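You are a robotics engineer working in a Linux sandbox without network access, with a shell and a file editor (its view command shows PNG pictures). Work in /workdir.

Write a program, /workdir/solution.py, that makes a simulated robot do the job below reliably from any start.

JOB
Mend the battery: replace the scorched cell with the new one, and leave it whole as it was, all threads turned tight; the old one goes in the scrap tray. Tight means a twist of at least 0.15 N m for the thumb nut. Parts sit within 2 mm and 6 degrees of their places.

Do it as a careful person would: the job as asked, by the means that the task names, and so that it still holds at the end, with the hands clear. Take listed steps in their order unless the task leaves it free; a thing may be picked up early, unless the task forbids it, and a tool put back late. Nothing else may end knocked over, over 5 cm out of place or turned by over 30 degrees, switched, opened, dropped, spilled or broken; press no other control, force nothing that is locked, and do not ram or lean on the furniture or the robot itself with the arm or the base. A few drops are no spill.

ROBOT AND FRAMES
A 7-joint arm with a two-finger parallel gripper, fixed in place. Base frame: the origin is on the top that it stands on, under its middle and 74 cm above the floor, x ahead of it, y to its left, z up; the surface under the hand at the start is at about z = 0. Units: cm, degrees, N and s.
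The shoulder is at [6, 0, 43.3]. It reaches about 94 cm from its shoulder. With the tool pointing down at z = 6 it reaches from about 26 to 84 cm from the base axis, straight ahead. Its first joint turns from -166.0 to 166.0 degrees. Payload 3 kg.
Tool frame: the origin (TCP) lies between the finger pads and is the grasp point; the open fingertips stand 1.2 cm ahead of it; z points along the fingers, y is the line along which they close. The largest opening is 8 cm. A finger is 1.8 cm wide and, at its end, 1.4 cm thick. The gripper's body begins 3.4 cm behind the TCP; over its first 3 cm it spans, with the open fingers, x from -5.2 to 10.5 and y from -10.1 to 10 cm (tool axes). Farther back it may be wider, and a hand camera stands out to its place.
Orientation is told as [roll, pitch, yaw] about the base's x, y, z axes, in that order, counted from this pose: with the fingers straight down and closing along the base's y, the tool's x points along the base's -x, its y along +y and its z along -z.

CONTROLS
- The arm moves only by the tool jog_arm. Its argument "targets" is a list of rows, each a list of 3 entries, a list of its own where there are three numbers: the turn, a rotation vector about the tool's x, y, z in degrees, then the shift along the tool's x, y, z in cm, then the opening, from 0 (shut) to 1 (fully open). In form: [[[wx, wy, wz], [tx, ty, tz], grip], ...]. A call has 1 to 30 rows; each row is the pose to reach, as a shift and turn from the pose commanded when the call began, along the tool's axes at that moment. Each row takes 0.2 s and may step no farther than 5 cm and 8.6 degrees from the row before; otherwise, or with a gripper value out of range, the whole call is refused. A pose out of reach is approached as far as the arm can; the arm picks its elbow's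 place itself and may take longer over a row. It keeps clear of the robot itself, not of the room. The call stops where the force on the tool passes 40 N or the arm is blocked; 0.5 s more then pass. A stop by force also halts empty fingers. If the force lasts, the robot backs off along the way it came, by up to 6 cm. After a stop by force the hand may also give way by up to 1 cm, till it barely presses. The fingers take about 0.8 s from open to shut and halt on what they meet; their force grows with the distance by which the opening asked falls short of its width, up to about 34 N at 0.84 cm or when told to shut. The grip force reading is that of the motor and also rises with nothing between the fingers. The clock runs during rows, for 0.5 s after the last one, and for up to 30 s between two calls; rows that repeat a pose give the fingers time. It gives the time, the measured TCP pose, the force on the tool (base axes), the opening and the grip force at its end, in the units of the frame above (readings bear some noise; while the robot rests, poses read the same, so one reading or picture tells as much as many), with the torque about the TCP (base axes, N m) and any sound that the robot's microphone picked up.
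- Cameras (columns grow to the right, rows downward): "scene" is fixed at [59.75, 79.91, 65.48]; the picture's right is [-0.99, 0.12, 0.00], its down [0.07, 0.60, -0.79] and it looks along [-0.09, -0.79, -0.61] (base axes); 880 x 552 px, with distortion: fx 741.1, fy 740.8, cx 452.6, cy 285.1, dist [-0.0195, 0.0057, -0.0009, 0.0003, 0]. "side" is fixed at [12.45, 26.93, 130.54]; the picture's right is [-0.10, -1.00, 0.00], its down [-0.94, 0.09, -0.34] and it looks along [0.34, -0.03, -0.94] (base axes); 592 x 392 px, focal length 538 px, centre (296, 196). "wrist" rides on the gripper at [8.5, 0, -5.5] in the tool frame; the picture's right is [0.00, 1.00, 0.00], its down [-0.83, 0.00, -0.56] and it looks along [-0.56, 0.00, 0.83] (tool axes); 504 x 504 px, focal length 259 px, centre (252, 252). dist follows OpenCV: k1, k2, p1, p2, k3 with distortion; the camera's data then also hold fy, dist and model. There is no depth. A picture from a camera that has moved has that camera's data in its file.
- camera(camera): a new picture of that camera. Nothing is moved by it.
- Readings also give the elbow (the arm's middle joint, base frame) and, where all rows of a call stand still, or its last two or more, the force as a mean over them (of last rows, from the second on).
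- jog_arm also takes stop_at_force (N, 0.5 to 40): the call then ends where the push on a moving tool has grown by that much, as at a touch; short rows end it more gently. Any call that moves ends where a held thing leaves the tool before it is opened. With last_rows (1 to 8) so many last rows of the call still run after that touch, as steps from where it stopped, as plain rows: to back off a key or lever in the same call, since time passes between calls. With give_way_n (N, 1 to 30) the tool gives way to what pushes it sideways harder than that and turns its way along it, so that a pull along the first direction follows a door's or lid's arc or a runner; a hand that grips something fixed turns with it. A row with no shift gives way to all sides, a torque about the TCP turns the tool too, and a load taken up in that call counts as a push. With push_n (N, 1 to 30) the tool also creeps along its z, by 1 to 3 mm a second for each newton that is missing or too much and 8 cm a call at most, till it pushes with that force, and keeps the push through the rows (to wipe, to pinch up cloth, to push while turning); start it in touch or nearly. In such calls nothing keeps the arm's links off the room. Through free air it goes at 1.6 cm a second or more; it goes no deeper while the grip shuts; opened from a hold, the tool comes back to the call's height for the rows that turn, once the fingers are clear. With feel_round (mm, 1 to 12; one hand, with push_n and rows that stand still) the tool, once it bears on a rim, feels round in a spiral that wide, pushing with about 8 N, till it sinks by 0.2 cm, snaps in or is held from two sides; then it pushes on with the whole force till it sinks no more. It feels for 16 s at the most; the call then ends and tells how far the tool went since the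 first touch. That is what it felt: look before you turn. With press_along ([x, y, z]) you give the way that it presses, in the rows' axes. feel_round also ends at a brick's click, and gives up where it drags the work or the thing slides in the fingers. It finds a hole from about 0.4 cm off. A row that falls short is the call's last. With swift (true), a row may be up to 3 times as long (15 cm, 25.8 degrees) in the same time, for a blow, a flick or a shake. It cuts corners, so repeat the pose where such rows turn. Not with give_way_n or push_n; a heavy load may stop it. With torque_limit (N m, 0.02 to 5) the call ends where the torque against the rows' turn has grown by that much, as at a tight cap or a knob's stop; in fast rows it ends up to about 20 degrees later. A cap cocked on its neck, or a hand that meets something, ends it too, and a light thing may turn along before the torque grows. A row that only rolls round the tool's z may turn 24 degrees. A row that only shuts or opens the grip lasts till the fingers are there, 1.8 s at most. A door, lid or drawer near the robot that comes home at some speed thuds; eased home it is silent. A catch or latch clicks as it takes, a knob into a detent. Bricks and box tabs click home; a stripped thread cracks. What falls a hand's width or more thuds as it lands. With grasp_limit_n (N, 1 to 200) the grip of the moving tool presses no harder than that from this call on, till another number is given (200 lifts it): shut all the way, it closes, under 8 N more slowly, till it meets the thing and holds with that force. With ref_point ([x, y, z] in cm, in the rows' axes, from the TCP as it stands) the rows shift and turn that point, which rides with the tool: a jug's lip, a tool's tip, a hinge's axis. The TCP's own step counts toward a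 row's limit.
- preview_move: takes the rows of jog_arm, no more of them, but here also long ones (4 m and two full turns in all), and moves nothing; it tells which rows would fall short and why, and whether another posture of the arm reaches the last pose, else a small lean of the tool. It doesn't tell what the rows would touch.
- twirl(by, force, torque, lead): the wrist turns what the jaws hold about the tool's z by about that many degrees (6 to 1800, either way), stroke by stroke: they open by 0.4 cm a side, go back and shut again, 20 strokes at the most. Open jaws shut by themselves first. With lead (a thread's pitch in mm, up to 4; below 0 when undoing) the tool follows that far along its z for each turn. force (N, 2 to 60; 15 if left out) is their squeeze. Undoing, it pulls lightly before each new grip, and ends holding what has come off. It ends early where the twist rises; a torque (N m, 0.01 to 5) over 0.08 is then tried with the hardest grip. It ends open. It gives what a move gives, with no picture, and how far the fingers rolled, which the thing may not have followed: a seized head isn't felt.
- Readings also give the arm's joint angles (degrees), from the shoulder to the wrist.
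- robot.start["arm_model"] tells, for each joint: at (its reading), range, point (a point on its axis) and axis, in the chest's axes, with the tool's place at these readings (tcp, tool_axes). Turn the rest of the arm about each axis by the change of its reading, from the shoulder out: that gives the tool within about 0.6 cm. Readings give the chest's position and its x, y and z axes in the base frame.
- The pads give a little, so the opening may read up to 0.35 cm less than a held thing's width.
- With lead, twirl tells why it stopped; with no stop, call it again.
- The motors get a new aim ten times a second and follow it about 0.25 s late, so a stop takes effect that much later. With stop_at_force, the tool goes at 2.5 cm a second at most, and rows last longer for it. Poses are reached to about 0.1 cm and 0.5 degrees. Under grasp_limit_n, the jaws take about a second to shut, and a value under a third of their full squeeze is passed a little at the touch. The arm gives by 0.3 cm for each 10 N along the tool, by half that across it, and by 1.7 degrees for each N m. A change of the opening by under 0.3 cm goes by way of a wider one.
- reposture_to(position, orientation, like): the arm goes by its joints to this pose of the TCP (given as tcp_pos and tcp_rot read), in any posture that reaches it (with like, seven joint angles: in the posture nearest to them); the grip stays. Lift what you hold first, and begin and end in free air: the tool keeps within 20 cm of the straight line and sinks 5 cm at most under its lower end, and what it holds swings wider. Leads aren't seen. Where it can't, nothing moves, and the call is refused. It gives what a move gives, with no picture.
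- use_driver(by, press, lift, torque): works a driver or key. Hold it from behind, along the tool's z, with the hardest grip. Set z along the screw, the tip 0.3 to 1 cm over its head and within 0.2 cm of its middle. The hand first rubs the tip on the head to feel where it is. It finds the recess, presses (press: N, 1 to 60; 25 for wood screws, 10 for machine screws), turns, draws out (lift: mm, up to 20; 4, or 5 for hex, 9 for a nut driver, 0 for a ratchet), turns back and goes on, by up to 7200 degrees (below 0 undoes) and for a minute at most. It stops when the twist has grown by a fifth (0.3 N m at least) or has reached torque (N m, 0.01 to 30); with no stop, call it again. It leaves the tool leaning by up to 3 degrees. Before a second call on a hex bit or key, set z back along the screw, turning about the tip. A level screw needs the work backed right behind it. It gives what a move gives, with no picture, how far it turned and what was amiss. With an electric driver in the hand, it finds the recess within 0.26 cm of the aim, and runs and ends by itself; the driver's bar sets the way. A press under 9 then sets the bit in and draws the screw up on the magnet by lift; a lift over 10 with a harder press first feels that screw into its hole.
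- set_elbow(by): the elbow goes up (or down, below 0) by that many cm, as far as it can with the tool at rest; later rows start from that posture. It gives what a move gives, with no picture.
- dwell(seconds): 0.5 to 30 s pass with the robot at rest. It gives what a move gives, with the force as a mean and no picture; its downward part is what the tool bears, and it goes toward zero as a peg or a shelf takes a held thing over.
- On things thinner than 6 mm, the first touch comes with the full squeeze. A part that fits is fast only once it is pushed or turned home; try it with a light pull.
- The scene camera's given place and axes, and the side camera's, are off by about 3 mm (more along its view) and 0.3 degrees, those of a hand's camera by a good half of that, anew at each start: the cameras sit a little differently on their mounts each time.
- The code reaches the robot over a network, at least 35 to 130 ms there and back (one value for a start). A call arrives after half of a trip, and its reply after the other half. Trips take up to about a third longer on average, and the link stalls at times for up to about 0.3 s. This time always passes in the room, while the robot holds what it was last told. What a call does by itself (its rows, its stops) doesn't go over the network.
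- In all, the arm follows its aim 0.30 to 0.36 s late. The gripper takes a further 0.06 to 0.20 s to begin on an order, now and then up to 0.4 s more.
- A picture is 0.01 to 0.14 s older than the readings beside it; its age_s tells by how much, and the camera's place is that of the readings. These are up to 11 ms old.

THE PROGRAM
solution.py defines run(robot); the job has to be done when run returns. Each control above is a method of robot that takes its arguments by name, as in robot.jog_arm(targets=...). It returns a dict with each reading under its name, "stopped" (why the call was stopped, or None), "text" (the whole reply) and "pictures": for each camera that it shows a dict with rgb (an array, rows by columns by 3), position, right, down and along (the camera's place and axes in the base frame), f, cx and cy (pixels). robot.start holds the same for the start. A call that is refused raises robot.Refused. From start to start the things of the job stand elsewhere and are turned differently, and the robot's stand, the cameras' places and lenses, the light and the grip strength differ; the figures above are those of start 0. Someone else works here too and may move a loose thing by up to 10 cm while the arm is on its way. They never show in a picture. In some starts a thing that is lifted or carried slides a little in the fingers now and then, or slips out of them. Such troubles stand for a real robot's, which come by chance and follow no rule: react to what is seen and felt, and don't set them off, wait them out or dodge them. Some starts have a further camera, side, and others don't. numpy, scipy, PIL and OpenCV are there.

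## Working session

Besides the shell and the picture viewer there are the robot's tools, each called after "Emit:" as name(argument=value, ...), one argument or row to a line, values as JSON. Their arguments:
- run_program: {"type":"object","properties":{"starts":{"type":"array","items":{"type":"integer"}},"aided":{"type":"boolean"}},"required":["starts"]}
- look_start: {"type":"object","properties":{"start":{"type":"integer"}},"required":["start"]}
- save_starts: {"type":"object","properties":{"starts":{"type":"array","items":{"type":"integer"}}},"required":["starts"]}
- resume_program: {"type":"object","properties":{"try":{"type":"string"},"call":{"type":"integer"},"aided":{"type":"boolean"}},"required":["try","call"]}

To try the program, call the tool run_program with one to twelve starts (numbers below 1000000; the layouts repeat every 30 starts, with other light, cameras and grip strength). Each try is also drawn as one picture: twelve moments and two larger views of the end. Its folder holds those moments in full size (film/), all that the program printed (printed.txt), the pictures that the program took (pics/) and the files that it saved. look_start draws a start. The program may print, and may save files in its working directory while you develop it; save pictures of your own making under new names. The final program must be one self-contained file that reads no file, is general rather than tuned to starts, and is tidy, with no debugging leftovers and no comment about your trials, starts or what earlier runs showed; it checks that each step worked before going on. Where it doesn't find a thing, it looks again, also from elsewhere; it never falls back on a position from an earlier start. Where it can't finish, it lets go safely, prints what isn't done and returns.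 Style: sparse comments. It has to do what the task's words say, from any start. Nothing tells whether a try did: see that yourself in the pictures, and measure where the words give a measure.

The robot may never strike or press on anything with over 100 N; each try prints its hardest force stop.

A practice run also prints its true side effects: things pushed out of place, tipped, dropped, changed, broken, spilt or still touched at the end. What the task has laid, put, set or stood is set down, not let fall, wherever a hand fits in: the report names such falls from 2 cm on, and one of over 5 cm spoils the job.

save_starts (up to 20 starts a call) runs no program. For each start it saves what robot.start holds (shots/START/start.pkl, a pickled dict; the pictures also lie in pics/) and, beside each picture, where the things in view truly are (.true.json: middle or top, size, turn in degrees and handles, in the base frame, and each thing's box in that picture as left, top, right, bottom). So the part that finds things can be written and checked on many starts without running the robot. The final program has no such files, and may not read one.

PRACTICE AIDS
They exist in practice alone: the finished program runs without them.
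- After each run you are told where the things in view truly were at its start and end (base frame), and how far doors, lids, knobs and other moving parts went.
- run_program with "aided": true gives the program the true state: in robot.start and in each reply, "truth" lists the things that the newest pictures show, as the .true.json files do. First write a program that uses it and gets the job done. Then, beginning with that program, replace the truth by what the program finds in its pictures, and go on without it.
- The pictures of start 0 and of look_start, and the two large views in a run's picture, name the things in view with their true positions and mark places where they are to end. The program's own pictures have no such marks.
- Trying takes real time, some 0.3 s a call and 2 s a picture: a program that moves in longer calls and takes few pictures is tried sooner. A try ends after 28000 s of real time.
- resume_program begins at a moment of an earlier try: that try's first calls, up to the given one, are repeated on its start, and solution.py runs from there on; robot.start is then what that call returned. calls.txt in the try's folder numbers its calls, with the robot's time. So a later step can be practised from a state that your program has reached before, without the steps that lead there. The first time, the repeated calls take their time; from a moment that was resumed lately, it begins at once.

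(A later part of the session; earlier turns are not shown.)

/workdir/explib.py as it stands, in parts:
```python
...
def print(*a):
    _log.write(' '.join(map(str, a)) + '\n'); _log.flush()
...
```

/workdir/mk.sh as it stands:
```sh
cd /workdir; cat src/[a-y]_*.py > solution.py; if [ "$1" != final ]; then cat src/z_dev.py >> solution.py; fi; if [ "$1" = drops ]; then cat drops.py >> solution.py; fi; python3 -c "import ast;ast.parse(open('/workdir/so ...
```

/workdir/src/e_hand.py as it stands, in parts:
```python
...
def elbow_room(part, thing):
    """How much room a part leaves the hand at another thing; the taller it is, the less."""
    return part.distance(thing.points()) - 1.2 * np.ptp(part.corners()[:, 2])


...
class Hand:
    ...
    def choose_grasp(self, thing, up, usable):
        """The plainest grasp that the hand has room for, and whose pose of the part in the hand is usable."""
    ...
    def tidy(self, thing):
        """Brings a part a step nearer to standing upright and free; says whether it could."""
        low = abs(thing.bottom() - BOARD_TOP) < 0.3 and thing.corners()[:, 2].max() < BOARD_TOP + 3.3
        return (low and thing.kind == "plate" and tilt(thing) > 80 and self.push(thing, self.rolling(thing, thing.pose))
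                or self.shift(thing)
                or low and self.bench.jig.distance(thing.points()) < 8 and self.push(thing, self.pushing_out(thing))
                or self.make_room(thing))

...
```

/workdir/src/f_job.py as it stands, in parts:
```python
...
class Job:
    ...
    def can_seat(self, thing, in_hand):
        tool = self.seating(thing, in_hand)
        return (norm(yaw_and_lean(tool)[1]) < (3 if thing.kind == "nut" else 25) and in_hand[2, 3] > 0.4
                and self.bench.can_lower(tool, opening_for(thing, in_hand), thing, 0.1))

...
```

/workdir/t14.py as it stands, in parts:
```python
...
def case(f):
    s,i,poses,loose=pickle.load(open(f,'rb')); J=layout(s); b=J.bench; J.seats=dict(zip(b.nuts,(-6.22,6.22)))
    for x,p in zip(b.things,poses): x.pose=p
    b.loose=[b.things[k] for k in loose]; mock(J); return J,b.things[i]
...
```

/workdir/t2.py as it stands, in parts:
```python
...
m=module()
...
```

```bash
cd /workdir && cat src/d_bench.py
```

```text
# ---------------------------------------------------------------- what is where

SEAT = {"nut": 11.01, "cover": 7.05, "plate": 8.44, "new cell": 5.05, "old cell": 5.05, "cell": 5.05}
LEAST_PATCH = {"nut": 0.8, "cover": 12, "plate": 2.5, "new cell": 1.2, "old cell": 2.5, "ring": 2, "tray": 12}
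ROUND = ("nut", "new cell", "old cell", "ring")
# The ways in which a part can rest, as its own direction that then points up.
RESTS = {
    "nut": [Z, -Z, X, -X, 0.66 * X + 0.75 * Z, 0.66 * -X + 0.75 * Z],
    "cover": [Z, -Z, Y, -Y, X, -X],
    "plate": [Z, -Z, 0.94 * Y + 0.33 * -Z, 0.94 * -Y + 0.33 * -Z],
    "new cell": [Z, X],
    "old cell": [Z, X],
    "tray": [Z],
}
FLAT, FREE = (0.5, 0.5, 0.001, 0.001, 0.001, 4), (0.5, 0.5, 0.5, 6, 6, 6)
BOARD_POINTS = np.array([(x, y, BOARD_TOP) for x in np.arange(-30, 31, 1.5) for y in np.arange(-15, 16, 1.5)])
OVER_ALL, OVER_PACK = 33.0, 14.5


def resting(thing, level=BOARD_TOP):
    return moved(thing.pose, (level - thing.bottom()) * Z)


def with_up(up):
    """The turn that makes a part's direction point up."""
    return pose(turn=180 * Y if up[2] < -0.999 else swing(up, Z))


def tilt(thing):
    return angle(thing.pose[:3, 2], Z)


def size(thing):
    return thing.solids[0].half.max()


def headroom(thing):
    """A height at which the hand clears a fallen thing, however it lies."""
    return 7 + 2 * size(thing)


def least_quality(thing):
    """The share of its edges that must show for a fit to count; the charred cell shows few."""
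    return 0.28 if thing.kind == "old cell" else 0.45


class Bench:
    """The things on the work board, as far as the cameras tell."""

    def __init__(self, arm):
        self.arm = arm
        self.fixed_cameras = [name for name in arm.robot.start["pictures"] if name != "wrist"]
        self.forget()

    def forget(self):
        self.errors, self.whites, self.polarity = {}, {}, 1
        self.things, self.loose, self.lost = [], [], []
        self.frame = self.leaflet = self.held = self.in_hand = None

    def others(self, *left_out):
        return [t for t in self.things if t not in left_out and t not in self.lost]

    def evidence(self, thing, pictures):
        return Evidence(thing.kind, pictures, self.others(thing) + [self.leaflet])

    def spot(self, x, y, z):
        return apply(self.frame, (x, y, z))

    def on_board(self, points, margin=0.0):
        return (abs(apply(inverse(self.frame), points)[..., :2]) < BOARD_HALF - margin).all(-1)

    def ground(self, points, margin=0.0):
        return BOARD_TOP * self.on_board(points, margin)

    def in_range(self, point):
        before_leaflet = self.front * apply(inverse(self.frame), point)[1] > -BOARD_HALF[1] - 2
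        return before_leaflet and self.on_board(point, -25) and 22 < norm((point - SHOULDER)[:2]) < 100

    def in_tray(self, point):
        return (abs(apply(inverse(self.tray.pose), point)[:2]) < (5.4, 3.7)).all()

    def look(self, camera="wrist"):
        picture = self.arm.picture(camera)
        picture.pose = picture.given @ self.errors.get(camera, np.eye(4))
        if self.frame is not None:
            picture.balance(apply(self.frame, BOARD_POINTS), self.things)
            picture.white[:2] = self.whites.setdefault(camera, picture.white[:2])
        return picture

    def look_from(self, at, yaw):
        self.travel(tool_pose(within_reach(at), yaw))
        return self.look()

    def look_at(self, at, height, yaw):
        """A list with a wrist picture of a point from about this height and side, if the hand gets there."""
        for z, turn in itertools.product((height, height + 4, height + 9, height + 16), (0, 25, -25)):
            back = 0.6 * (z + 5.5 - at[2]) - 8.5
            tool = tool_pose(within_reach(apply(pose(at, (yaw + turn) * Z), (-back, 0, z - at[2]))), yaw + turn)
            if self.reaches(tool) and self.hand_fits(tool, self.arm.opening, margin=1.5):
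                self.travel(tool)
                return [self.look()]
        return []

    def look_on(self):
        return [self.look(camera) for camera in self.fixed_cameras]

    # -- clearance

    def gap(self, thing, left_out=()):
        points = np.vstack([t.points() for t in self.others(self.held, *left_out)])
        return thing.distance(points[norm(points - thing.at, axis=1) < 19])

    def stands_free(self, thing):
        return tilt(thing) < 7 and thing.bottom() < BOARD_TOP + 0.2 and self.gap(thing, [thing]) > 0.9

    def clears_ground(self, tool, opening):
        hand = hand_shape(opening)
        fingers, body = (Thing("hand", tool, part).corners() for part in (hand[:6], hand[6:]))
        return ((fingers[:, 2] - self.ground(fingers, -0.5)).min() > 0.08
                and (body[:, 2] - self.ground(body, -4.0)).min() > 0.5 and self.leaflet.distance(body) > 1)

    def hand_fits(self, tool, opening, target=None, margin=0.4):
        hand = hand_shape(opening)
        return (self.clears_ground(tool, opening) and self.gap(Thing("hand", tool, hand[6:]), [target]) > margin + 0.2
                and self.gap(Thing("hand", tool, hand[:6]), [target]) > margin)

    def reaches(self, tool):
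        """Whether the arm can take the pose with its wrist clear of everything."""
        yaw, lean = yaw_and_lean(tool)
        joints = self.arm.posture(tool) if abs(yaw - middle_yaw(tool[:3, 3])) < YAW_RANGE else None
        if joints is None or norm(lean) < 15:
            return joints is not None
        return all(link.bottom() > BOARD_TOP + 2.5 and self.leaflet.distance(link.corners()) > 2
                   and self.gap(link) > 2.5 for link in self.arm.links(joints)[:4])

    def can_lower(self, tool, opening, target, margin=0.4):
        return (all(21.5 < wrist_reach(at_height(tool, z)) < 70.5 for z in (tool[2, 3], 12, 19))
                and all(self.hand_fits(backed(tool, by), opening, target, margin) for by in (0, 2, 4, 6))
                and self.reaches(tool) and self.reaches(at_height(tool, 16)))

    def travel(self, tool):
        """Goes up as far as needed, across, and down to the pose."""
        arm = self.arm
        arm.untwist()
        level = max(arm.aim[2, 3], tool[2, 3])
        if self.frame is not None:
            far, turn = span_between(arm.aim, tool)
            way = blend(arm.aim, tool, np.linspace(0, 1, int(far / 1.5 + turn / 8) + 2))
            while level < 30 and not all(self.passes(at_height(t, level)) for t in way):
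                level += 1
        for target in (at_height(arm.aim, level), at_height(tool, level), tool):
            far, turn = span_between(arm.aim, target)
            if far > 0.02 or turn > 0.1:
                arm.move(target)
                arm.raise_elbow()

    def passes(self, tool):
        if self.held:
            load = self.held.posed(tool @ self.in_hand)
            if load.bottom() < BOARD_TOP + 0.6 or self.gap(load) < 1.0:
                return False
        return self.hand_fits(tool, self.arm.opening, margin=1.2)

    # -- the first look

    def sight_pack(self, pictures):
        """The pose of a beige box with a gold nut on either end, standing on the grey board."""
        nuts, covers = Evidence("nut", pictures, []), Evidence("cover", pictures, [])
        blobs = [blob for blob in nuts.blobs(SEAT["nut"] + 0.3, 1.8) if blob[0] < 9]
        best, found = 0.72, None
        for (_, a, picture, _), (_, b, other, _) in itertools.combinations(blobs, 2):
            if picture is not other or abs(norm(a - b) - 2 * STUD_X) > 0.9:
                continue
            middle = (a + b) / 2 * (1, 1, 0)
            along = (a - b) * np.sign(np.cos(np.radians(bearing(a - b) - middle_yaw(middle))))
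            frame = pose(middle, bearing(along) * Z)
            around = apply(frame, BOARD_POINTS)
            around = around[picture.shows(around, [], 0)]
            if len(around) > 100:
                tint = sample(picture.tint, picture.project(around)[None])[0, :, :2]
                plain = np.mean(norm(tint - np.median(tint, 0), axis=1) < 0.05)
                merit = min(plain + 0.1, covers.share(frame @ pose(SEAT["cover"] * Z)))
                if merit > best:
                    best, found = merit, frame
        return found

    def find_pack(self):
        arm = self.arm
        arm.jaws(FULL_OPENING)
        arm.move(at_height(arm.aim, max(OVER_ALL, arm.aim[2, 3])))
        for heading in (None, 20, -25, 65, -70, 110):
            if heading is not None:
                self.travel(tool_pose(apply(pose(SHOULDER, heading * Z), (42, 0, -3)), heading))
            rough = self.sight_pack(self.look_on() + [self.look()])
            for x, turn in () if rough is None else ((-5, 0), (3, 0), (0, 60), (-12, 0)):
                picture = self.look_from(apply(rough, (x, 0, OVER_ALL)), bearing(rough[:3, 0]) + turn)
                frame = self.sight_pack([picture])
                if frame is not None:
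                    return frame
        raise Failure("the battery was not found")

    def lay_out(self, frame):
        self.frame, self.yaw = frame, bearing(frame[:3, 0])
        self.jig, self.holder = Thing("jig", frame), Thing("holder", frame)
        self.cover = Thing("cover", frame @ pose(SEAT["cover"] * Z))
        self.nuts = [Thing("nut", frame @ pose((x, 0, SEAT["nut"]))) for x in (-STUD_X, STUD_X)]
        self.things = [self.jig, self.holder, self.cover] + self.nuts
        # The leaflet leans back from the board's long edge and faces the scene camera.
        self.front = np.sign(apply(inverse(frame), self.arm.robot.start["pictures"]["scene"]["position"])[1])
        self.leaflet = Thing("leaflet", frame @ pose(-17.8 * self.front * Y, 26 * self.front * X),
                             [box((0, -3 * self.front, 16), (28, 3, 16))])
        return self.things

    def survey(self):
        """Finds everything, and the cameras' errors on their mounts, from views all round the pack."""
        self.forget()
        rough = self.find_pack()
        self.lay_out(rough)
        views = [self.look()]
        for x, y, z, turn in ((0, 0, 16, 0), (0, -3, 15, -90), (0, 0, 27, -90), (0, 0, 27, 90), (0, 3, 15, 90),
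                              (0, 0, 16, 155), (8, 0, 14.5, 0), (13, 0, 24, 0)):
            views.append(self.look_from(self.spot(x, y, z), self.yaw + turn))

        def build(x):
            return self.lay_out(rough @ pose((x[0], x[1], 0), x[2] * Z)), pose(x[3:6], x[6:])

        x, quality = fit_edges(views, build, [1, 1, 3] + [0.25] * 6, spans=(14, 9, 5, 2.5, 2))
        if quality < 0.55:
            raise Setback("the battery does not look as it should")
        _, self.errors["wrist"] = build(x)
        for view in views:
            view.pose = view.given @ self.errors["wrist"]
        self.travel(tool_pose(within_reach(self.spot(-12, 8 * self.front, 28)), self.yaw))
        views.append(self.look())
        for camera, view in zip(self.fixed_cameras, self.look_on()):
            x, _ = fit_edges([view], lambda x: (self.things, pose(turn=x)), [0.5] * 3, spans=(10, 6, 3, 2))
            self.errors[camera] = pose(turn=x)
            view.pose = view.given @ self.errors[camera]
            views.append(view)
        self.tray, self.new_cell = Thing("tray", self.frame), Thing("new cell", self.frame)
        for thing in (self.tray, self.new_cell):
            self.things.append(thing)
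            self.lose(thing)
        self.recheck(views)
        for _ in range(4):
            ring = Thing("ring", self.frame)
            if not self.spot_upright(ring, self.evidence(ring, views)):
                break
            self.things.append(ring)
        self.find_lost()

    # -- keeping track

    def spot_upright(self, thing, evidence, to_beat=0.0):
        """Moves the thing to where the pictures show it standing on the board, if they do."""
        height = BOARD_TOP + (thing.solids[0].half[2] if thing.kind != "tray" else 1.3)
        tried, found = [], False
        for _, at, _, _ in evidence.blobs(height, LEAST_PATCH[thing.kind]):
            if len(tried) == 4 or not self.on_board(at, -2) or any(norm(at - t) < 1.5 for t in tried):
                continue
            tried.append(at)
            seeds = [resting(thing.posed(pose(at, (bearing(thing.pose[:3, 0]) + turn) * Z)))
                     for turn in ((0,) if thing.kind in ROUND else range(-80, 90, 20))]
            score, place = evidence.climb(max(seeds, key=evidence.score), ON_LEVEL[:2 if thing.kind in ROUND else 3])
            if score > to_beat + LEAST_PATCH[thing.kind] and evidence.share(place) > 0.65:
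                to_beat, thing.pose, found = score, place, True
        return found

    def recheck(self, pictures):
        """Follows loose things that are no longer where they were; says whether any were."""
        changed = False
        for thing in self.loose:
            if thing is self.held:
                continue
            evidence = self.evidence(thing, pictures)
            pro, contra = (0, 0) if thing in self.lost else evidence.count(thing.pose).sum(0)
            if thing is self.tray and pro > contra:
                score, place = evidence.climb(thing.pose, ON_LEVEL)
                if score > 1.04 * (pro - 0.8 * contra) + 8:
                    thing.pose, changed = place, True
                    pro, contra = evidence.count(place).sum(0)
            if pro > 3 * contra + LEAST_PATCH[thing.kind]:
                continue
            if thing in (self.tray, self.new_cell) and thing.pose[2, 2] > 0.99 and self.spot_upright(
                    thing, evidence, max(0, pro - 0.8 * contra)):
                self.lost = [t for t in self.lost if t is not thing]
                changed = True
            elif contra > 1.5 * pro + 2 * LEAST_PATCH[thing.kind]:
                self.lost.append(thing)
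                changed = True
        return changed

    def lose(self, thing):
        for group in (self.loose, self.lost):
            if thing not in group:
                group.append(thing)

    def release(self, thing):
        """Stops keeping track of a thing."""
        self.loose, self.lost = ([t for t in group if t is not thing] for group in (self.loose, self.lost))

    def find_lost(self):
        for thing in sorted(self.lost, key=headroom, reverse=True):
            self.search(thing)

    def search(self, thing):
        """Looks for a thing that has fallen or been moved: where it last was, then all over the table."""
        self.arm.jaws(FULL_OPENING)
        sweep = [self.spot(x, y * self.front, 0) for x, y in ((-18, 0), (0, 0), (18, 0), (18, 20), (-8, 20), (-34, 0))]
        least = LEAST_PATCH[thing.kind]
        for turn in (0, 50):
            tried = []
            for at in [thing.at * (1, 1, 0)] + sweep:
                pictures = self.look_at(at, 28, self.yaw + 2 * turn) + self.look_on()
                places = [near for area, near, _, _ in self.evidence(thing, pictures).blobs(3.0, least)
                          if area < 20 * least and self.in_range(near)]
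                places.sort(key=lambda near: norm(near - at) + 25 * (not self.on_board(near, -2)))
                for near in itertools.islice((p for p in places if all(norm(p - t) > 4 for t in tried)), 2):
                    tried.append(near)
                    if self.examine(thing, near, pictures, turn):
                        self.lost.remove(thing)
                        return
        raise Failure(f"the {thing.kind} was not found")

    def examine(self, thing, near, overview, turn):
        """Takes close pictures from several sides and works out from them how the thing lies."""
        at = self.evidence(thing, overview).centre(near)
        height = max(headroom(thing), 20 if at is None or not self.on_board(at, -4) else at[2] + 7)
        at, pictures = near if at is None else at, []
        for side in (-75, 15, 105):
            pictures += self.look_at(at, height, self.yaw + side + turn)
        return self.locate(thing, at, pictures + [p for p in overview if p.eye[2] > 50][:1])

    def locate(self, thing, near, pictures):
        evidence, others = self.evidence(thing, pictures), self.others(thing)
        at = evidence.centre(near)
        if at is None:
            return False
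        fits, level = [(0, 0, thing.pose)], self.ground(at)
        if thing is not self.tray and self.tray not in self.lost and self.in_tray(at):
            level = TRAY_FLOOR
        for up, (spread, moves) in itertools.product(RESTS[thing.kind], ((FLAT, ON_LEVEL), (FREE, ANY_WAY))):
            yaws = [0] if thing.kind in ROUND and abs(up[2]) == 1 else range(-90, 90, 10)
            seeds = [pose(at, yaw * Z) @ with_up(up) for yaw in yaws]
            seed = max((resting(thing.posed(s), level) if spread is FLAT else s for s in seeds), key=evidence.score)
            heading = (seed @ inverse(with_up(up)))[:3, :3]
            _, place = evidence.climb(seed, [(heading @ shift, heading @ turn) for shift, turn in moves])
            place, quality = refine(thing.posed(place), pictures, others, spread)
            lying = thing.posed(place)
            propped = self.gap(lying, [thing]) < 0.5 or np.ptp(self.ground(lying.corners())) > 0
            sunk = min(t.distance(lying.points()) for t in others if t is not self.cover) < -0.4
            if (spread is FLAT or propped) and (thing is self.cover or not sunk):
                fits.append((evidence.score(place), quality + 0.08 * (spread is FLAT) + 0.02 * up[2], place))
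        most = max(LEAST_PATCH[thing.kind], *(score for score, _, _ in fits))
        score, quality, place = max(fits, key=lambda fit: fit[0] / most + fit[1])
        if score < 3 * LEAST_PATCH[thing.kind] or evidence.share(place) < 0.65 or quality < least_quality(thing):
            return False
        if thing.kind not in ROUND and place[:3, 0] @ thing.pose[:3, 0] < 0:
            place = place @ pose(turn=180 * Z)
        thing.pose = place
        if thing.kind == "new cell":
            self.find_plus_end(thing, pictures)
        return True

    def find_plus_end(self, cell, pictures):
        """Makes the cell's own z point to the end that must be on top in the pack."""
        if 45 < tilt(cell) < 135:
            pictures = [picture for end in (-1, 1) for picture in self.look_at(
                apply(cell.pose, 7 * end * Z), cell.at[2] + 5, bearing(-end * cell.pose[:3, 2]))]
        if self.polarity * (white_ring(cell, pictures, -1) - white_ring(cell, pictures, 1)) > 0:
            cell.pose = cell.pose @ pose(turn=180 * X)
```

```bash
cd /workdir && cat src/a_geometry.py src/c_arm.py
```

```text
"""Mend the battery pack: open it, swap the scorched cell for the new one, and close it tight.

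Lengths are in cm and angles in degrees. A pose is a 4 x 4 matrix in the base frame.
"""
import copy
import itertools
from collections import namedtuple
from contextlib import suppress
from functools import lru_cache

import cv2
import numpy as np
from scipy.spatial import cKDTree
from scipy.spatial.transform import Rotation

# ---------------------------------------------------------------- geometry

X, Y, Z = np.eye(3)
CORNERS = np.array(list(itertools.product((-1.0, 1.0), repeat=3)))
norm = np.linalg.norm


def pose(at=(0, 0, 0), turn=(0, 0, 0)):
    out = np.eye(4)
    out[:3, :3] = cv2.Rodrigues(np.radians(np.array(turn, float)))[0]
    out[:3, 3] = at
    return out


def inverse(t):
    out = np.eye(4)
    out[:3, :3] = t[:3, :3].T
    out[:3, 3] = -t[:3, :3].T @ t[:3, 3]
    return out


def apply(t, points):
    return np.asarray(points, float) @ t[:3, :3].T + t[:3, 3]


def turn_of(t):
    return Rotation.from_matrix(t[:3, :3]).as_rotvec(degrees=True)


def moved(t, shift=(0, 0, 0), turn=(0, 0, 0)):
    """The pose shifted along the base's axes and turned about its own origin."""
    out = pose(turn=turn) @ t
    out[:3, 3] = t[:3, 3] + shift
    return out


def at_height(t, z):
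    return moved(t, (z - t[2, 3]) * Z)


def angle(a, b):
    return np.degrees(np.arctan2(norm(np.cross(a, b)), np.dot(a, b)))


def swing(a, b):
    """The shortest turn from direction a to direction b."""
    axis = np.cross(a, b)
    return axis / max(norm(axis), 1e-9) * angle(a, b)


def bearing(v):
    return np.degrees(np.arctan2(v[1], v[0]))


def circle(n):
    a = np.arange(n) * 2 * np.pi / n
    return np.stack([np.cos(a), np.sin(a), 0 * a], 1)


# ---------------------------------------------------------------- shapes

Solid = namedtuple("Solid", "round at half colour")


def box(at, half, colour=None):
    return Solid(False, np.array(at, float), np.array(half, float), colour)


def rod(at, radius, half, colour=None):
    return Solid(True, np.array(at, float), np.array([radius, radius, half], float), colour)


BOARD_TOP, BOARD_HALF = 1.4, np.array([33.0, 16.5])
STUD_X, WELL_PITCH = 6.22, 2.15
JIG_TOP, TRAY_FLOOR = 2.64, 1.8
CELL_ENDS = [rod((0, 0, s * 3.21), 0.91, 0.04) for s in (-1, 1)]

SHAPES = {
    "jig": [box((0, 0, 2.02), (8.27, 2.77, 0.62), "beige")],
    "holder": [box((0, 0, 3.2), (7.42, 1.9, 0.6))] + [part for x in (-STUD_X, STUD_X) for part in (
        rod((x, 0, 7.05), 0.24, 3.25), rod((x, 0, 10.7), 0.25, 0.4, "steel"), rod((x, 0, 11.15), 0.16, 0.05, "steel"))],
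    "cell": [rod((0, 0, 0), 0.91, 3.25, "green")],
    "new cell": [rod((0, 0, 0), 0.91, 3.25, "blue")] + CELL_ENDS,
    "old cell": [rod((0, 0, 0), 0.91, 3.25, "burnt")] + CELL_ENDS,
    "plate": [box((0, 0, 0), (6.83, 1.2, 0.03), "green"), box((0, 0, 0.6), (1.4, 0.8, 0.57), "pale"),
              box((0, 0, -0.08), (6.7, 1.1, 0.05))],
    "cover": [box((0, 0, 0), (7.42, 1.89, 3.25), "beige")],
    "nut": [rod((0, 0, 0.235), 1.145, 0.475, "gold"), rod((0, 0, -0.475), 0.6, 0.235, "gold")],
    "ring": [rod((0, 0, 0), 1.45, 0.7, "beige")],
    "tray": [box((0, 0, -1.1), (5.7, 3.95, 0.2), "red")]
    + [box((0, s * 4.1, 0), (5.7, 0.15, 1.3), "red") for s in (-1, 1)]
    + [box((s * 5.85, 0, 0), (0.15, 3.95, 1.3), "red") for s in (-1, 1)],
}
HOLES = {
    "nut": [((0, 0, s * 0.71), 0.27) for s in (-1, 1)],
    "plate": [((s * STUD_X, 0, 0.03), 0.33) for s in (-1, 1)],
    "cover": [((s * STUD_X, 0, 3.25), 0.33) for s in (-1, 1)],
}


def hand_shape(opening):
    fingers = [box((0, s * (opening / 2 + y), z), half) for s in (-1, 1) for y, z, half in (
        (0.7, 0.1, (0.92, 0.7, 1.1)), (1.15, -1.6, (1.05, 0.85, 0.7)), (1.45, -3.0, (1.1, 1.35, 0.8)))]
    return fingers + [box((0, 0, -7), (2.3, 10.3, 3.6)), box((-4, 0, -6.3), (1.4, 1.8, 2.4)),
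                      box((9.2, 0, -6.6), (2.0, 1.5, 2.1)), box((5, 0, -8.3), (3, 0.8, 1.4)),
                      box((0, 0, -17), (4.8, 4.8, 6.5)), box((0, -6, -13.5), (4.5, 3.5, 2.5))]


def hull_points(solid):
    if solid.round:
        return solid.at + np.vstack([circle(16) + Z, circle(16) - Z]) * solid.half
    return solid.at + CORNERS * solid.half


@lru_cache(None)
def skin(kind):
    """Points about half a centimetre apart all over a shape."""
    out = []
    for s in SHAPES[kind]:
        steps = [np.linspace(-1, 1, int(h / 0.28) + 2) for h in s.half]
        if s.round:
            grid = np.vstack([circle(12) + z * Z for z in steps[2]] + [Z, -Z])
        else:
            grid = np.stack(np.meshgrid(*steps), -1).reshape(-1, 3)
            grid = grid[abs(grid).max(1) > 0.999]
        out.append(s.at + grid * s.half)
    return np.vstack(out)


class Thing:
    def __init__(self, kind, place, solids=None):
        self.kind, self.pose = kind, place
        self.solids = SHAPES[kind] if solids is None else solids

    @property
    def at(self):
        return self.pose[:3, 3]

    def posed(self, place):
        return Thing(self.kind, place, self.solids)

    def corners(self):
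        return apply(self.pose, np.vstack([hull_points(s) for s in self.solids]))

    def points(self):
        return apply(self.pose, skin(self.kind))

    def bottom(self):
        return self.corners()[:, 2].min()

    def distance(self, points):
        """How far the nearest of the points is from the thing; negative inside it."""
        local = apply(inverse(self.pose), points)
        least = np.inf
        for s in self.solids:
            d = abs(local - s.at)
            if s.round:
                d = np.stack([np.hypot(d[:, 0], d[:, 1]), d[:, 2]], 1) - s.half[1:]
            else:
                d = d - s.half
            least = (norm(np.maximum(d, 0), axis=1) + np.minimum(d.max(1), 0)).min(initial=least)
        return least

    def hides(self, eye, points, margin):
        back = inverse(self.pose)
        eye = apply(back, eye)
        ray = apply(back, points) - eye
        ray[abs(ray) < 1e-9] = 1e-9
        hidden = np.zeros(len(ray), bool)
        for s in self.solids:
            o, half = eye - s.at, s.half + margin
            a, b = (-half - o) / ray, (half - o) / ray
            enter, leave = np.minimum(a, b).max(1), np.maximum(a, b).min(1)
            if s.round:
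                q = (ray[:, :2] ** 2).sum(1)
                mid = -(ray[:, :2] @ o[:2]) / q
                root = np.sqrt(np.maximum(mid ** 2 - (o[:2] @ o[:2] - half[0] ** 2) / q, 0))
                enter, leave = np.maximum(enter, mid - root), np.minimum(leave, mid + root)
            hidden |= (enter < leave) & (enter < 1) & (leave > 0)
        return hidden


# ---------------------------------------------------------------- arm

DOWN = pose(turn=180 * Y)
SHOULDER = np.array([6.0, 0.0, 43.3])
FULL_OPENING = 8.0
YAW_RANGE = 150


class Failure(Exception):
    """The job cannot go on."""


class Setback(Exception):
    """A step did not work and may be tried again."""


def tool_pose(at, yaw, lean=(0, 0, 0)):
    return pose(at, lean) @ pose(turn=yaw * Z) @ DOWN


def backed(tool, by):
    """The tool pose drawn back upward, along the faces of its pads."""
    way = Z - tool[2, 1] * tool[:3, 1]
    return moved(tool, by * way / norm(way))


def middle_yaw(at):
    return bearing(at - SHOULDER) + 45


def yaw_and_lean(tool):
    lean = swing(-Z, tool[:3, 2])
    yaw, middle = bearing(-(pose(turn=-lean) @ tool)[:3, 0]), middle_yaw(tool[:3, 3])
    return middle + (yaw - middle + 180) % 360 - 180, lean


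def polar(tool):
    """Radius, heading and height about the shoulder, then yaw and lean."""
    out = tool[:3, 3] - SHOULDER
    return np.hstack([norm(out[:2]), bearing(out), out[2], *yaw_and_lean(tool)])


def blend(a, b, shares):
    """Tool poses between two others: round the robot, and turning the way that the last joint allows."""
    a, b = polar(a), polar(b)
    return [tool_pose(apply(pose(SHOULDER, v[1] * Z), (v[0], 0, v[2])), v[3], v[4:])
            for v in a + np.outer(shares, b - a)]


def span_between(a, b):
    a, b = polar(a), polar(b)
    d = b - a
    return norm((d[0], np.radians(d[1]) * max(a[0], b[0]), d[2])), abs(d[3]) + norm(d[4:])


def wrist_reach(tool):
    axis = tool[:3, 2]
    flange = tool[:3, 3] - 20.7 * axis - SHOULDER
    return np.hypot(norm(np.cross(flange, axis)) - 8.8, flange @ axis)


def within_reach(at, near=34.0, far=76.0):
    out = (at - SHOULDER) * (1, 1, 0)
    return at + out * (np.clip(norm(out), near, far) / norm(out) - 1)


class Arm:
    def __init__(self, robot):
        self.robot, self.state = robot, robot.start
        self.model = {key: np.array(value, float) for key, value in robot.start["arm_model"].items()}
        self.chest = pose(robot.start["chest position"])
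        self.aim = self.tool
        self.grip = min(1.0, self.opening / FULL_OPENING)
        self.held_width = None

    @property
    def tool(self):
        out = pose(self.state["tcp_pos"])
        out[:3, :3] = Rotation.from_euler("xyz", self.state["tcp_rot"], degrees=True).as_matrix()
        return out @ DOWN

    @property
    def opening(self):
        return self.state["opening"]

    @property
    def joints(self):
        return np.array(self.state["joint angles"])

    def chain(self, joints):
        t, points, axes = self.chest, [], []
        for point, axis, turn in zip(self.model["point"], self.model["axis"], joints - self.model["at"]):
            points.append(apply(t, point))
            axes.append(t[:3, :3] @ axis)
            t = t @ pose(point, axis * turn) @ pose(-point)
        tool = pose(self.model["tcp"])
        tool[:3, :3] = self.model["tool_axes"].T
        return np.array(points), np.array(axes), t @ tool

    def posture(self, tool):
        """Joint angles for a tool pose with the elbow up, or None."""
        if not 21.3 < wrist_reach(tool) < 70.8:
            return None
        heading = bearing(tool[:3, 3] - SHOULDER)
        joints = np.array([heading, 25, 0, 120, 0, 35, heading - yaw_and_lean(tool)[0]])
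        low, high = (self.model["range"] + (3, -3)).T
        ease = np.array([1, 1, 0.1, 1, 0.5, 1, 1])
        for _ in range(40):
            points, axes, now = self.chain(joints)
            miss = np.r_[tool[:3, 3] - now[:3, 3], 30 * np.radians(turn_of(tool @ inverse(now)))]
            if norm(miss) < 0.1:
                return joints
            slopes = np.hstack([np.cross(axes, now[:3, 3] - points), 30 * axes]).T
            step = np.degrees(ease * (slopes.T @ np.linalg.solve(slopes * ease @ slopes.T + np.eye(6), miss)))
            joints = np.clip(joints + step * min(1, 20 / abs(step).max()), low, high)
        return None

    def links(self, joints, slack=0.0):
        """The arm's links as rods, from the wrist back."""
        points, axes, tool = self.chain(joints)
        shoulder, elbow, wrist, flange = points[[1, 3, 5, 6]]
        hinge, fore, side = axes[3:6]
        spans = [(flange - 17 * tool[:3, 2], flange, 5.5), (wrist - 5 * side, wrist + 13 * side, 5.5),
                 (wrist - 22 * fore + 7 * side, wrist + 9 * side, 4.5), (wrist - 42 * fore, wrist - 18 * fore, 7),
                 (elbow - 12 * hinge, elbow + 12 * hinge, 7), (shoulder, elbow, 12),
                 (shoulder * (1, 1, 0), shoulder + 6 * Z, 11)]
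        return [Thing("arm", pose((a + b) / 2, swing(Z, b - a)), [rod(0 * Z, radius + slack, norm(b - a) / 2 + slack)])
                for a, b, radius in spans]

    def call(self, control, **arguments):
        try:
            self.state = getattr(self.robot, control)(**arguments)
        except self.robot.Refused as why:
            self.aim = self.tool
            raise Setback(f"the robot refused a move: {why}") from why
        stopped = self.state["stopped"] or ""
        if control in ("twirl", "reposture_to") or stopped or "out of reach" in self.state["text"]:
            self.aim = self.tool
        if self.held_width and (self.opening < self.held_width - 0.6 or "left the tool" in stopped):
            self.held_width = None
            raise Setback("it slipped out of the fingers")
        return stopped

    def follow(self, path, **options):
        """Runs through the poses; says whether it got to the last one."""
        for first in range(0, len(path), 21):
            part = path[first:first + 21]
            steps = [inverse(self.aim) @ t for t in part]
            rows = [[turn_of(t).tolist(), t[:3, 3].tolist(), self.grip] for t in steps]
            self.aim = part[-1]
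            self.call("jog_arm", targets=rows, **options)
            if self.aim is not part[-1]:
                return False
        return True

    def move(self, tool):
        far, turn = span_between(self.aim, tool)
        rows = int(max(far / (2.5 if self.held_width else 4), turn / 8)) + 1
        shares = [0.25 / rows] + [(i + 0.85) / rows for i in range(rows)] + [1, 1]
        if not self.follow(blend(self.aim, tool, shares)):
            far, turn = span_between(self.tool, tool)
            if self.state["stopped"] or far > 0.4 or turn > 2:
                raise Setback("the arm did not get to its place")

    def creep(self, tool, force, step=0.5):
        """Moves slowly till it feels a touch; says whether it went all the way without one."""
        far, turn = span_between(self.aim, tool)
        rows = int(max(far / step, turn / 4)) + 1
        return self.follow(blend(self.aim, tool, np.arange(1, rows + 1) / rows), stop_at_force=force)

    def settle(self, tool, point=(0, 0, 0)):
        """Moves to a pose and trims it till the point, given in the tool's axes, is where it should be."""
        self.move(tool)
        for _ in range(3):
            shift, turn = apply(tool, point) - apply(self.tool, point), turn_of(tool @ inverse(self.tool))
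            if norm(shift[:2]) < 0.06 and abs(shift[2]) < 0.12 and abs(turn).max() < 0.55:
                return
            self.aim = moved(self.aim, -0.45 * shift, -0.3 * turn)
            self.follow([tool, tool])

    def raise_elbow(self):
        if abs(self.joints[2]) > 28:
            usual = self.posture(self.aim)
            # With the wrist bent backward, raising the elbow would flip the wrist over.
            if usual is not None and usual[5] > 3:
                self.call("set_elbow", by=30)

    def untwist(self):
        """Rolls the hand back from the last joint's stops; takes the usual posture again if the arm has wound up."""
        self.raise_elbow()
        off = self.joints[6] - self.model["range"][6].mean()
        at, (yaw, lean) = self.aim[:3, 3], yaw_and_lean(self.aim)
        if abs(self.joints[2]) > 85 or norm(lean) < 15 and abs(self.joints[4]) > 100:
            self.follow(blend(self.aim, at_height(self.aim, 42), np.linspace(0.1, 1, 14)))
            at = within_reach(at_height(self.aim, 42)[:3, 3], 42, 50)
            self.call("reposture_to", position=at.tolist(), orientation=[0, 0, middle_yaw(at)],
                      like=self.posture(tool_pose(at, middle_yaw(at))).tolist())
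        elif norm(lean) < 15 and abs(off) > 90 and (middle_yaw(at) - yaw) * np.sign(off) % 360 > YAW_RANGE + 15:
            self.follow([self.aim @ pose(turn=-np.sign(off) * 15 * i * Z) for i in range(1, 8)])

    def jaws(self, opening, **options):
        self.grip, self.held_width = min(1.0, opening / FULL_OPENING), None
        self.follow([self.aim], **options)

    def picture(self, camera):
        return self.wrap(camera, self.robot.camera(camera=camera))

    def wrap(self, camera, reply):
        hand = hand_shape(self.opening)
        if camera == "wrist":
            return Picture(reply["pictures"][camera], [Thing("hand", self.tool, hand[:7])])
        return Picture(reply["pictures"][camera], [Thing("hand", self.tool, hand)] + self.links(self.joints, 2.0))
```

```bash
cd /workdir && cat t13.py t14.py; ls cases
```

```text
from t7 import *
from t12 import layout
import io,contextlib,sys
rng=np.random.default_rng(int(sys.argv[1])+int(sys.argv[2]))
for s in range(int(sys.argv[1]),30,2):
    J=layout(s)
    if not J: continue
    b,h=J.bench,J.hand; mock(J); J.seats=dict(zip(b.nuts,(-6.22,6.22)))
    J.old_cell.pose=m.moved(b.tray.pose@m.pose(turn=90*m.Y))
    out=[]
    for t in [b.new_cell,J.plate,b.cover]+b.nuts:
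      for rep in range(3):
        keep={x:x.pose for x in b.things}; p0=t.pose
        for _ in range(500):
            t.pose=m.moved(p0,m.circle(100)[rng.integers(100)]*rng.uniform(4,10),rng.uniform(-25,25)*m.Z)
            if b.gap(t,[t])>0.6 and b.on_board(t.corners()).all(): break
        p1=t.pose; w=m.apply(m.inverse(b.frame),t.at)[:2]; f=io.StringIO(); r='LOOP'
        with contextlib.redirect_stdout(f):
          for i in range(7):
            g=h.choose_grasp(t,m.Z,lambda ih:J.can_seat(t,ih))
            if g: r='ok'; break
            if not h.tidy(t): r='FAIL'; break
        steps=[' '.join(l.split()[:2 if 'shift' in l else 1]) for l in f.getvalue().split('\n') if l]
        if r!='ok' or len(steps)>2: pickle.dump((s,b.things.index(t),[(keep[x] if x is not t else p1) for x in b.things],[b.things.index(x) for x in b.loose]),open('cases/%d_%s_%d_%d.pkl'%(s,sys.argv[2],b.things.index(t),rep),'wb'))
        if r!='ok' or len(steps)>2: print(s,t.kind,w,r,steps,g and ('%.0f'%g.cost,g.grip.cost,'lean %.0f'%m.norm(m.yaw_and_lean(g.tool)[1])),flush=True)
        for x in keep: x.pose=keep[x]
      t.pose=J.seat(t); b.release(t)
from t7 import *
from t12 import layout
import glob,collections
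def case(f):
    s,i,poses,loose=pickle.load(open(f,'rb')); J=layout(s); b=J.bench; J.seats=dict(zip(b.nuts,(-6.22,6.22)))
    for x,p in zip(b.things,poses): x.pose=p
    b.loose=[b.things[k] for k in loose]; mock(J); return J,b.things[i]
def why(b,tool,op,t):
    hs=m.hand_shape(op); o=set()
    for by in (0,2,4,6):
        T=m.backed(tool,by)
        for nm,part,mg in (('fing',hs[:6],.12),('body',hs[6:],.32)):
            H=m.Thing('hand',T,part)
            o|={nm+'/'+x.kind for x in b.others(t) if H.distance(x.points())<mg}
    if not b.clears_ground(tool,op): o.add('ground')
    if not (b.reaches(tool) and b.reaches(m.at_height(tool,16)) and all(21.5<m.wrist_reach(m.at_height(tool,z))<70.5 for z in (tool[2,3],12,19))): o.add('reach')
    return tuple(sorted(o))
if __name__=='__main__':
  for f in sys.argv[1:] or sorted(glob.glob('cases/*')):
    J,t=case(f); b,h=J.bench,J.hand
    uv=lambda x:'%s(%.1f %.1f|%.0f)'%(x.kind,*m.apply(m.inverse(b.frame),x.at)[:2],m.bearing(x.pose[:3,0])-45)
    print(f,uv(t),'r=%.0f'%m.norm((t.at-m.SHOULDER)[:2]),[uv(x) for x in b.loose if x is not t])
    C=collections.Counter(why(b,g.tool,g.grip.width+1.3,t) for g in h.grasps(t,m.Z)[::2 if t.kind in m.ROUND else 1][:150])
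    print('    ',sorted(C.items(),key=lambda kv:len(kv[0]))[:5],flush=True)
10_0_6_1.pkl
12_0_4_0.pkl
15_0_3_2.pkl
18_0_9_0.pkl
18_0_9_2.pkl
1_0_3_0.pkl
21_0_6_1.pkl
24_0_4_2.pkl
26_0_4_1.pkl
3_0_4_0.pkl
9_0_9_1.pkl
```

```bash
cd /workdir && bash mk.sh && cat t7.py ed.py && timeout 500 python3 t14.py
```

```text
from t2 import *
class Done(BaseException): pass
def mock(J):
    h,b=J.hand,J.bench
    def shift(t):
        r=plan(J,t,False)
        if not r: return False
        up,g,pk=r; t.pose=pk@m.inverse(g.tool)@t.pose; t.pose=m.resting(t.posed(m.moved(t.pose,turn=m.swing(t.pose[:3,:3]@(m.Z if up[2]>.4 else up),m.Z))))
        print('  shift',t.kind,up,g.grip.cost,'->',m.apply(m.inverse(b.frame),t.at),m.bearing(t.pose[:3,0])); return True
    h.shift=shift
    def push(t,st):
        if st is None: return False
        d=(st.path[-1][:3,3]-st.path[0][:3,3])*(1,1,0); t.pose=m.moved(t.pose,d)
        print('  ','roll' if st.opening else 'push',d@b.frame[:3,:3])
        if st.opening: t.pose=m.resting(t.posed(m.pose(t.at,m.bearing(t.pose[:3,0])*m.Z)))
        return True
    h.push=push
if __name__=='__main__':
  for n in ('t0','t8','t22'):
    J,P=load(m,n); b=J.bench; t=b.new_cell if n=='t0' else J.plate; b.lost=[]; mock(J)
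    print(n,m._d(t),m.apply(m.inverse(b.frame),t.at),b.front,t.bottom())
    for i in range(6):
        if b.stands_free(t): print('  ok'); break
        t0=time.time()
        try:
            if not J.hand.tidy(t): print('  FAIL'); break
        except Done: pass
        print('   %.1f s'%(time.time()-t0))
def edit(path, *pairs):
    s = open(path).read()
    for a, b in zip(pairs[::2], pairs[1::2]):
        assert s.count(a) == 1, (path, s.count(a), a)
        s = s.replace(a, b)
    open(path, 'w').write(s)
def between(path, a, b, new):
    s = open(path).read()
    assert s.count(a) == 1, (path, s.count(a), a)
    i = s.index(a); j = len(s) if b is None else s.index(b, i + 1)
    open(path, 'w').write(s[:i] + new + s[j:])
cases/10_0_6_1.pkl new cell(27.3 -9.9|-145) r=88 ['tray(-6.2 -9.9|15)', 'nut(-16.0 0.0|0)', 'nut(6.0 -9.0|90)', 'cover(-12.0 10.5|0)', 'plate(10.0 12.0|0)']
     [(('reach',), 140), (('ground', 'reach'), 10)]
cases/12_0_4_0.pkl nut(3.4 -7.0|109) r=63 ['tray(-4.5 -10.1|10)']
     [(('fing/tray',), 4), (('body/cover', 'fing/tray'), 9), (('fing/tray', 'ground'), 11), (('body/cover', 'body/plate', 'fing/tray'), 4), (('body/cover', 'body/holder', 'fing/tray'), 2)]
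cases/15_0_3_2.pkl nut(-11.6 -0.8|85) r=33 ['tray(-21.5 -4.9|-180)', 'nut(12.0 7.5|0)']
     [(('body/cover',), 6), (('reach',), 2), (('body/tray',), 4), (('body/cover', 'body/plate'), 7), (('body/cover', 'reach'), 11)]
cases/18_0_9_0.pkl plate(3.3 7.6|-5) r=59 ['tray(-21.6 -5.0|-180)', 'nut(-6.0 -9.0|90)', 'nut(6.0 -9.0|90)', 'cover(-12.0 10.5|0)']
     [(('body/cover',), 12), (('body/cell', 'body/new cell'), 2), (('body/cell', 'body/holder'), 1), (('body/cell', 'body/cover'), 2), (('body/cover', 'reach'), 2)]
cases/18_0_9_2.pkl plate(3.8 9.3|1) r=60 ['tray(-21.6 -5.0|-180)', 'nut(-6.0 -9.0|90)', 'nut(6.0 -9.0|90)', 'cover(-12.0 10.5|0)']
     [(('body/cover',), 14), (('body/cell', 'body/holder'), 7), (('body/cell', 'body/new cell'), 2), (('body/cell', 'body/cover'), 4), (('body/cover', 'reach'), 6)]
cases/1_0_3_0.pkl nut(-10.1 -0.9|95) r=37 ['tray(-21.4 -5.0|-180)', 'nut(12.0 -6.0|0)']
     [(('body/cover', 'reach'), 2), (('body/cover', 'body/old cell'), 1), (('body/cover', 'body/holder', 'body/plate'), 1), (('body/cover', 'body/plate', 'reach'), 2), (('body/cover', 'body/plate', 'fing/jig'), 1)]
cases/21_0_6_1.pkl new cell(24.5 -15.1|-178) r=85 ['tray(-21.5 -4.9|-180)', 'nut(-6.0 -9.0|90)', 'nut(6.0 -9.0|90)', 'cover(12.0 10.5|0)', 'plate(-8.0 13.5|0)']
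     [(('reach',), 32), (('ground', 'reach'), 118)]
cases/24_0_4_2.pkl nut(-0.2 -12.3|103) r=53 ['tray(-21.5 -5.1|-180)']
     [((), 2), (('ground',), 58), (('body/cover',), 4), (('reach',), 8), (('body/cover', 'ground'), 24)]
cases/26_0_4_1.pkl nut(8.8 -6.1|95) r=76 ['tray(-21.4 -5.0|-180)']
     [(('body/cover',), 4), (('reach',), 16), (('body/cover', 'body/plate'), 7), (('body/cover', 'reach'), 17), (('ground', 'reach'), 5)]
cases/3_0_4_0.pkl nut(1.7 -12.3|107) r=65 ['tray(-8.5 8.6|-187)']
     [((), 2), (('ground',), 56), (('body/cover',), 3), (('reach',), 7), (('body/cover', 'ground'), 23)]
cases/9_0_9_1.pkl plate(-4.4 8.3|-8) r=52 ['tray(-21.5 -4.9|-180)', 'nut(-6.0 -9.0|90)', 'nut(6.0 -9.0|90)', 'cover(12.0 10.5|0)']
     [(('body/cover',), 10), (('body/cell', 'body/holder'), 6), (('body/holder', 'reach'), 2), (('body/cover', 'body/holder'), 4), (('ground', 'reach'), 1)]
```

```bash
cd /workdir && cat t2.py && cat > t15.py <<'E'
from t14 import *
for f in sys.argv[1:]:
    J,t=case(f); b,h=J.bench,J.hand
    print(f,{p.kind:round(m.elbow_room(p,t),1) for p in b.loose if p is not t})
    for i in range(7):
        t0=time.time()
        g=h.choose_grasp(t,m.Z,lambda ih:J.can_seat(t,ih))
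        if g: print('  ok',g.cost); break
        if not h.tidy(t): print('  FAIL'); break
        print('   %.1fs'%(time.time()-t0))
E
timeout 500 python3 t15.py cases/18_0_9_0.pkl cases/9_0_9_1.pkl cases/3_0_4_0.pkl cases/24_0_4_2.pkl
```

```text
from snap import *
import time
m=module()
def plan(J,t,verbose=True):
    h=J.hand
    for up in m.turning_steps(t):
        g=h.choose_grasp(t,up,lambda ih: h.parking(t,ih,up) is not None)
        if g:
            ih=m.inverse(g.tool)@t.pose; pk=h.parking(t,ih,up)
            if verbose: print('   plan up',up,'turn %.0f'%m.angle(up,t.pose[2,:3]),g.grip,'lean',m.yaw_and_lean(g.tool),'cam up %.2f'%g.tool[2,0],'park',pk[:3,3],m.yaw_and_lean(pk),'drop %.2f'%(t.posed(pk@ih).bottom()-1.4))
            return up,g,pk
    if verbose: print('   no plan')
if __name__=='__main__':
  for n,what,ks,near in (('s21','old',(255,260,264,250),(62,12,3)),('s23','cover',(148,150,154,144),(54,26,8)),('s24','plate',(164,166,170,160),(55,30,2)),('s25','plate',(170,172,176,166),(50,17,2)),('s26a','cover',(130,132,136,126),(60,26,4)),('s26b','cover',None,(58,28,8)),('s26c','plate',(234,236,238,230),(66,25,3)),('s28','nut',None,(63,24,2))):
    J,P=load(m,n); b=J.bench; t={'old':J.old_cell,'cover':b.cover,'plate':J.plate,'nut':b.nuts[1]}[what]
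    t0=time.time(); r=b.locate(t,np.array(near,float),[P(k) for k in ks or P.keys[-3:]]); print(n,r,m._d(t),'%.1f s'%(time.time()-t0))
    b.lost=[]; t0=time.time(); plan(J,t); print('   %.1f s'%(time.time()-t0))
cases/18_0_9_0.pkl {'tray': np.float64(11.3), 'nut': np.float64(12.2), 'cover': np.float64(-6.7)}
  FAIL
cases/9_0_9_1.pkl {'tray': np.float64(6.7), 'nut': np.float64(12.8), 'cover': np.float64(-5.7)}
  FAIL
cases/3_0_4_0.pkl {'tray': np.float64(12.5)}
  shift nut [0. 0. 1.] 0 -> [  2.   -12.     2.11] -177.9386003653807
   2.0s
  shift nut [0. 0. 1.] 0 -> [  2.   -12.     2.11] -147.93860036538078
   2.1s
  shift nut [0. 0. 1.] 0 -> [  2.   -12.     2.11] -117.93860036538098
   2.1s
  shift nut [0. 0. 1.] 0 -> [  2.   -12.     2.11] -87.93860036538153
   2.1s
  shift nut [0. 0. 1.] 0 -> [  2.   -12.     2.11] -57.93860036538261
   2.1s
  shift nut [0. 0. 1.] 0 -> [  2.   -12.     2.11] -27.9386003653887
   2.0s
  shift nut [0. 0. 1.] 0 -> [  2.   -12.     2.11] 2.0613996345614023
   2.0s
cases/24_0_4_2.pkl {'tray': np.float64(11.4)}
  shift nut [0. 0. 1.] 0 -> [ -0.   -12.     2.11] 177.82335551798056
   2.0s
  shift nut [0. 0. 1.] 0 -> [  0.   -12.     2.11] -152.17664448201953
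   2.1s
  shift nut [0. 0. 1.] 0 -> [  0.   -12.     2.11] -122.17664448201982
   2.2s
  shift nut [0. 0. 1.] 0 -> [  0.   -12.     2.11] -92.17664448202056
   2.2s
  shift nut [0. 0. 1.] 0 -> [  0.   -12.     2.11] -62.1766444820222
   2.1s
  shift nut [0. 0. 1.] 0 -> [12.   -9.    2.11] -122.17664448203254
   2.7s
  ok 2.212129930170329e-12
```

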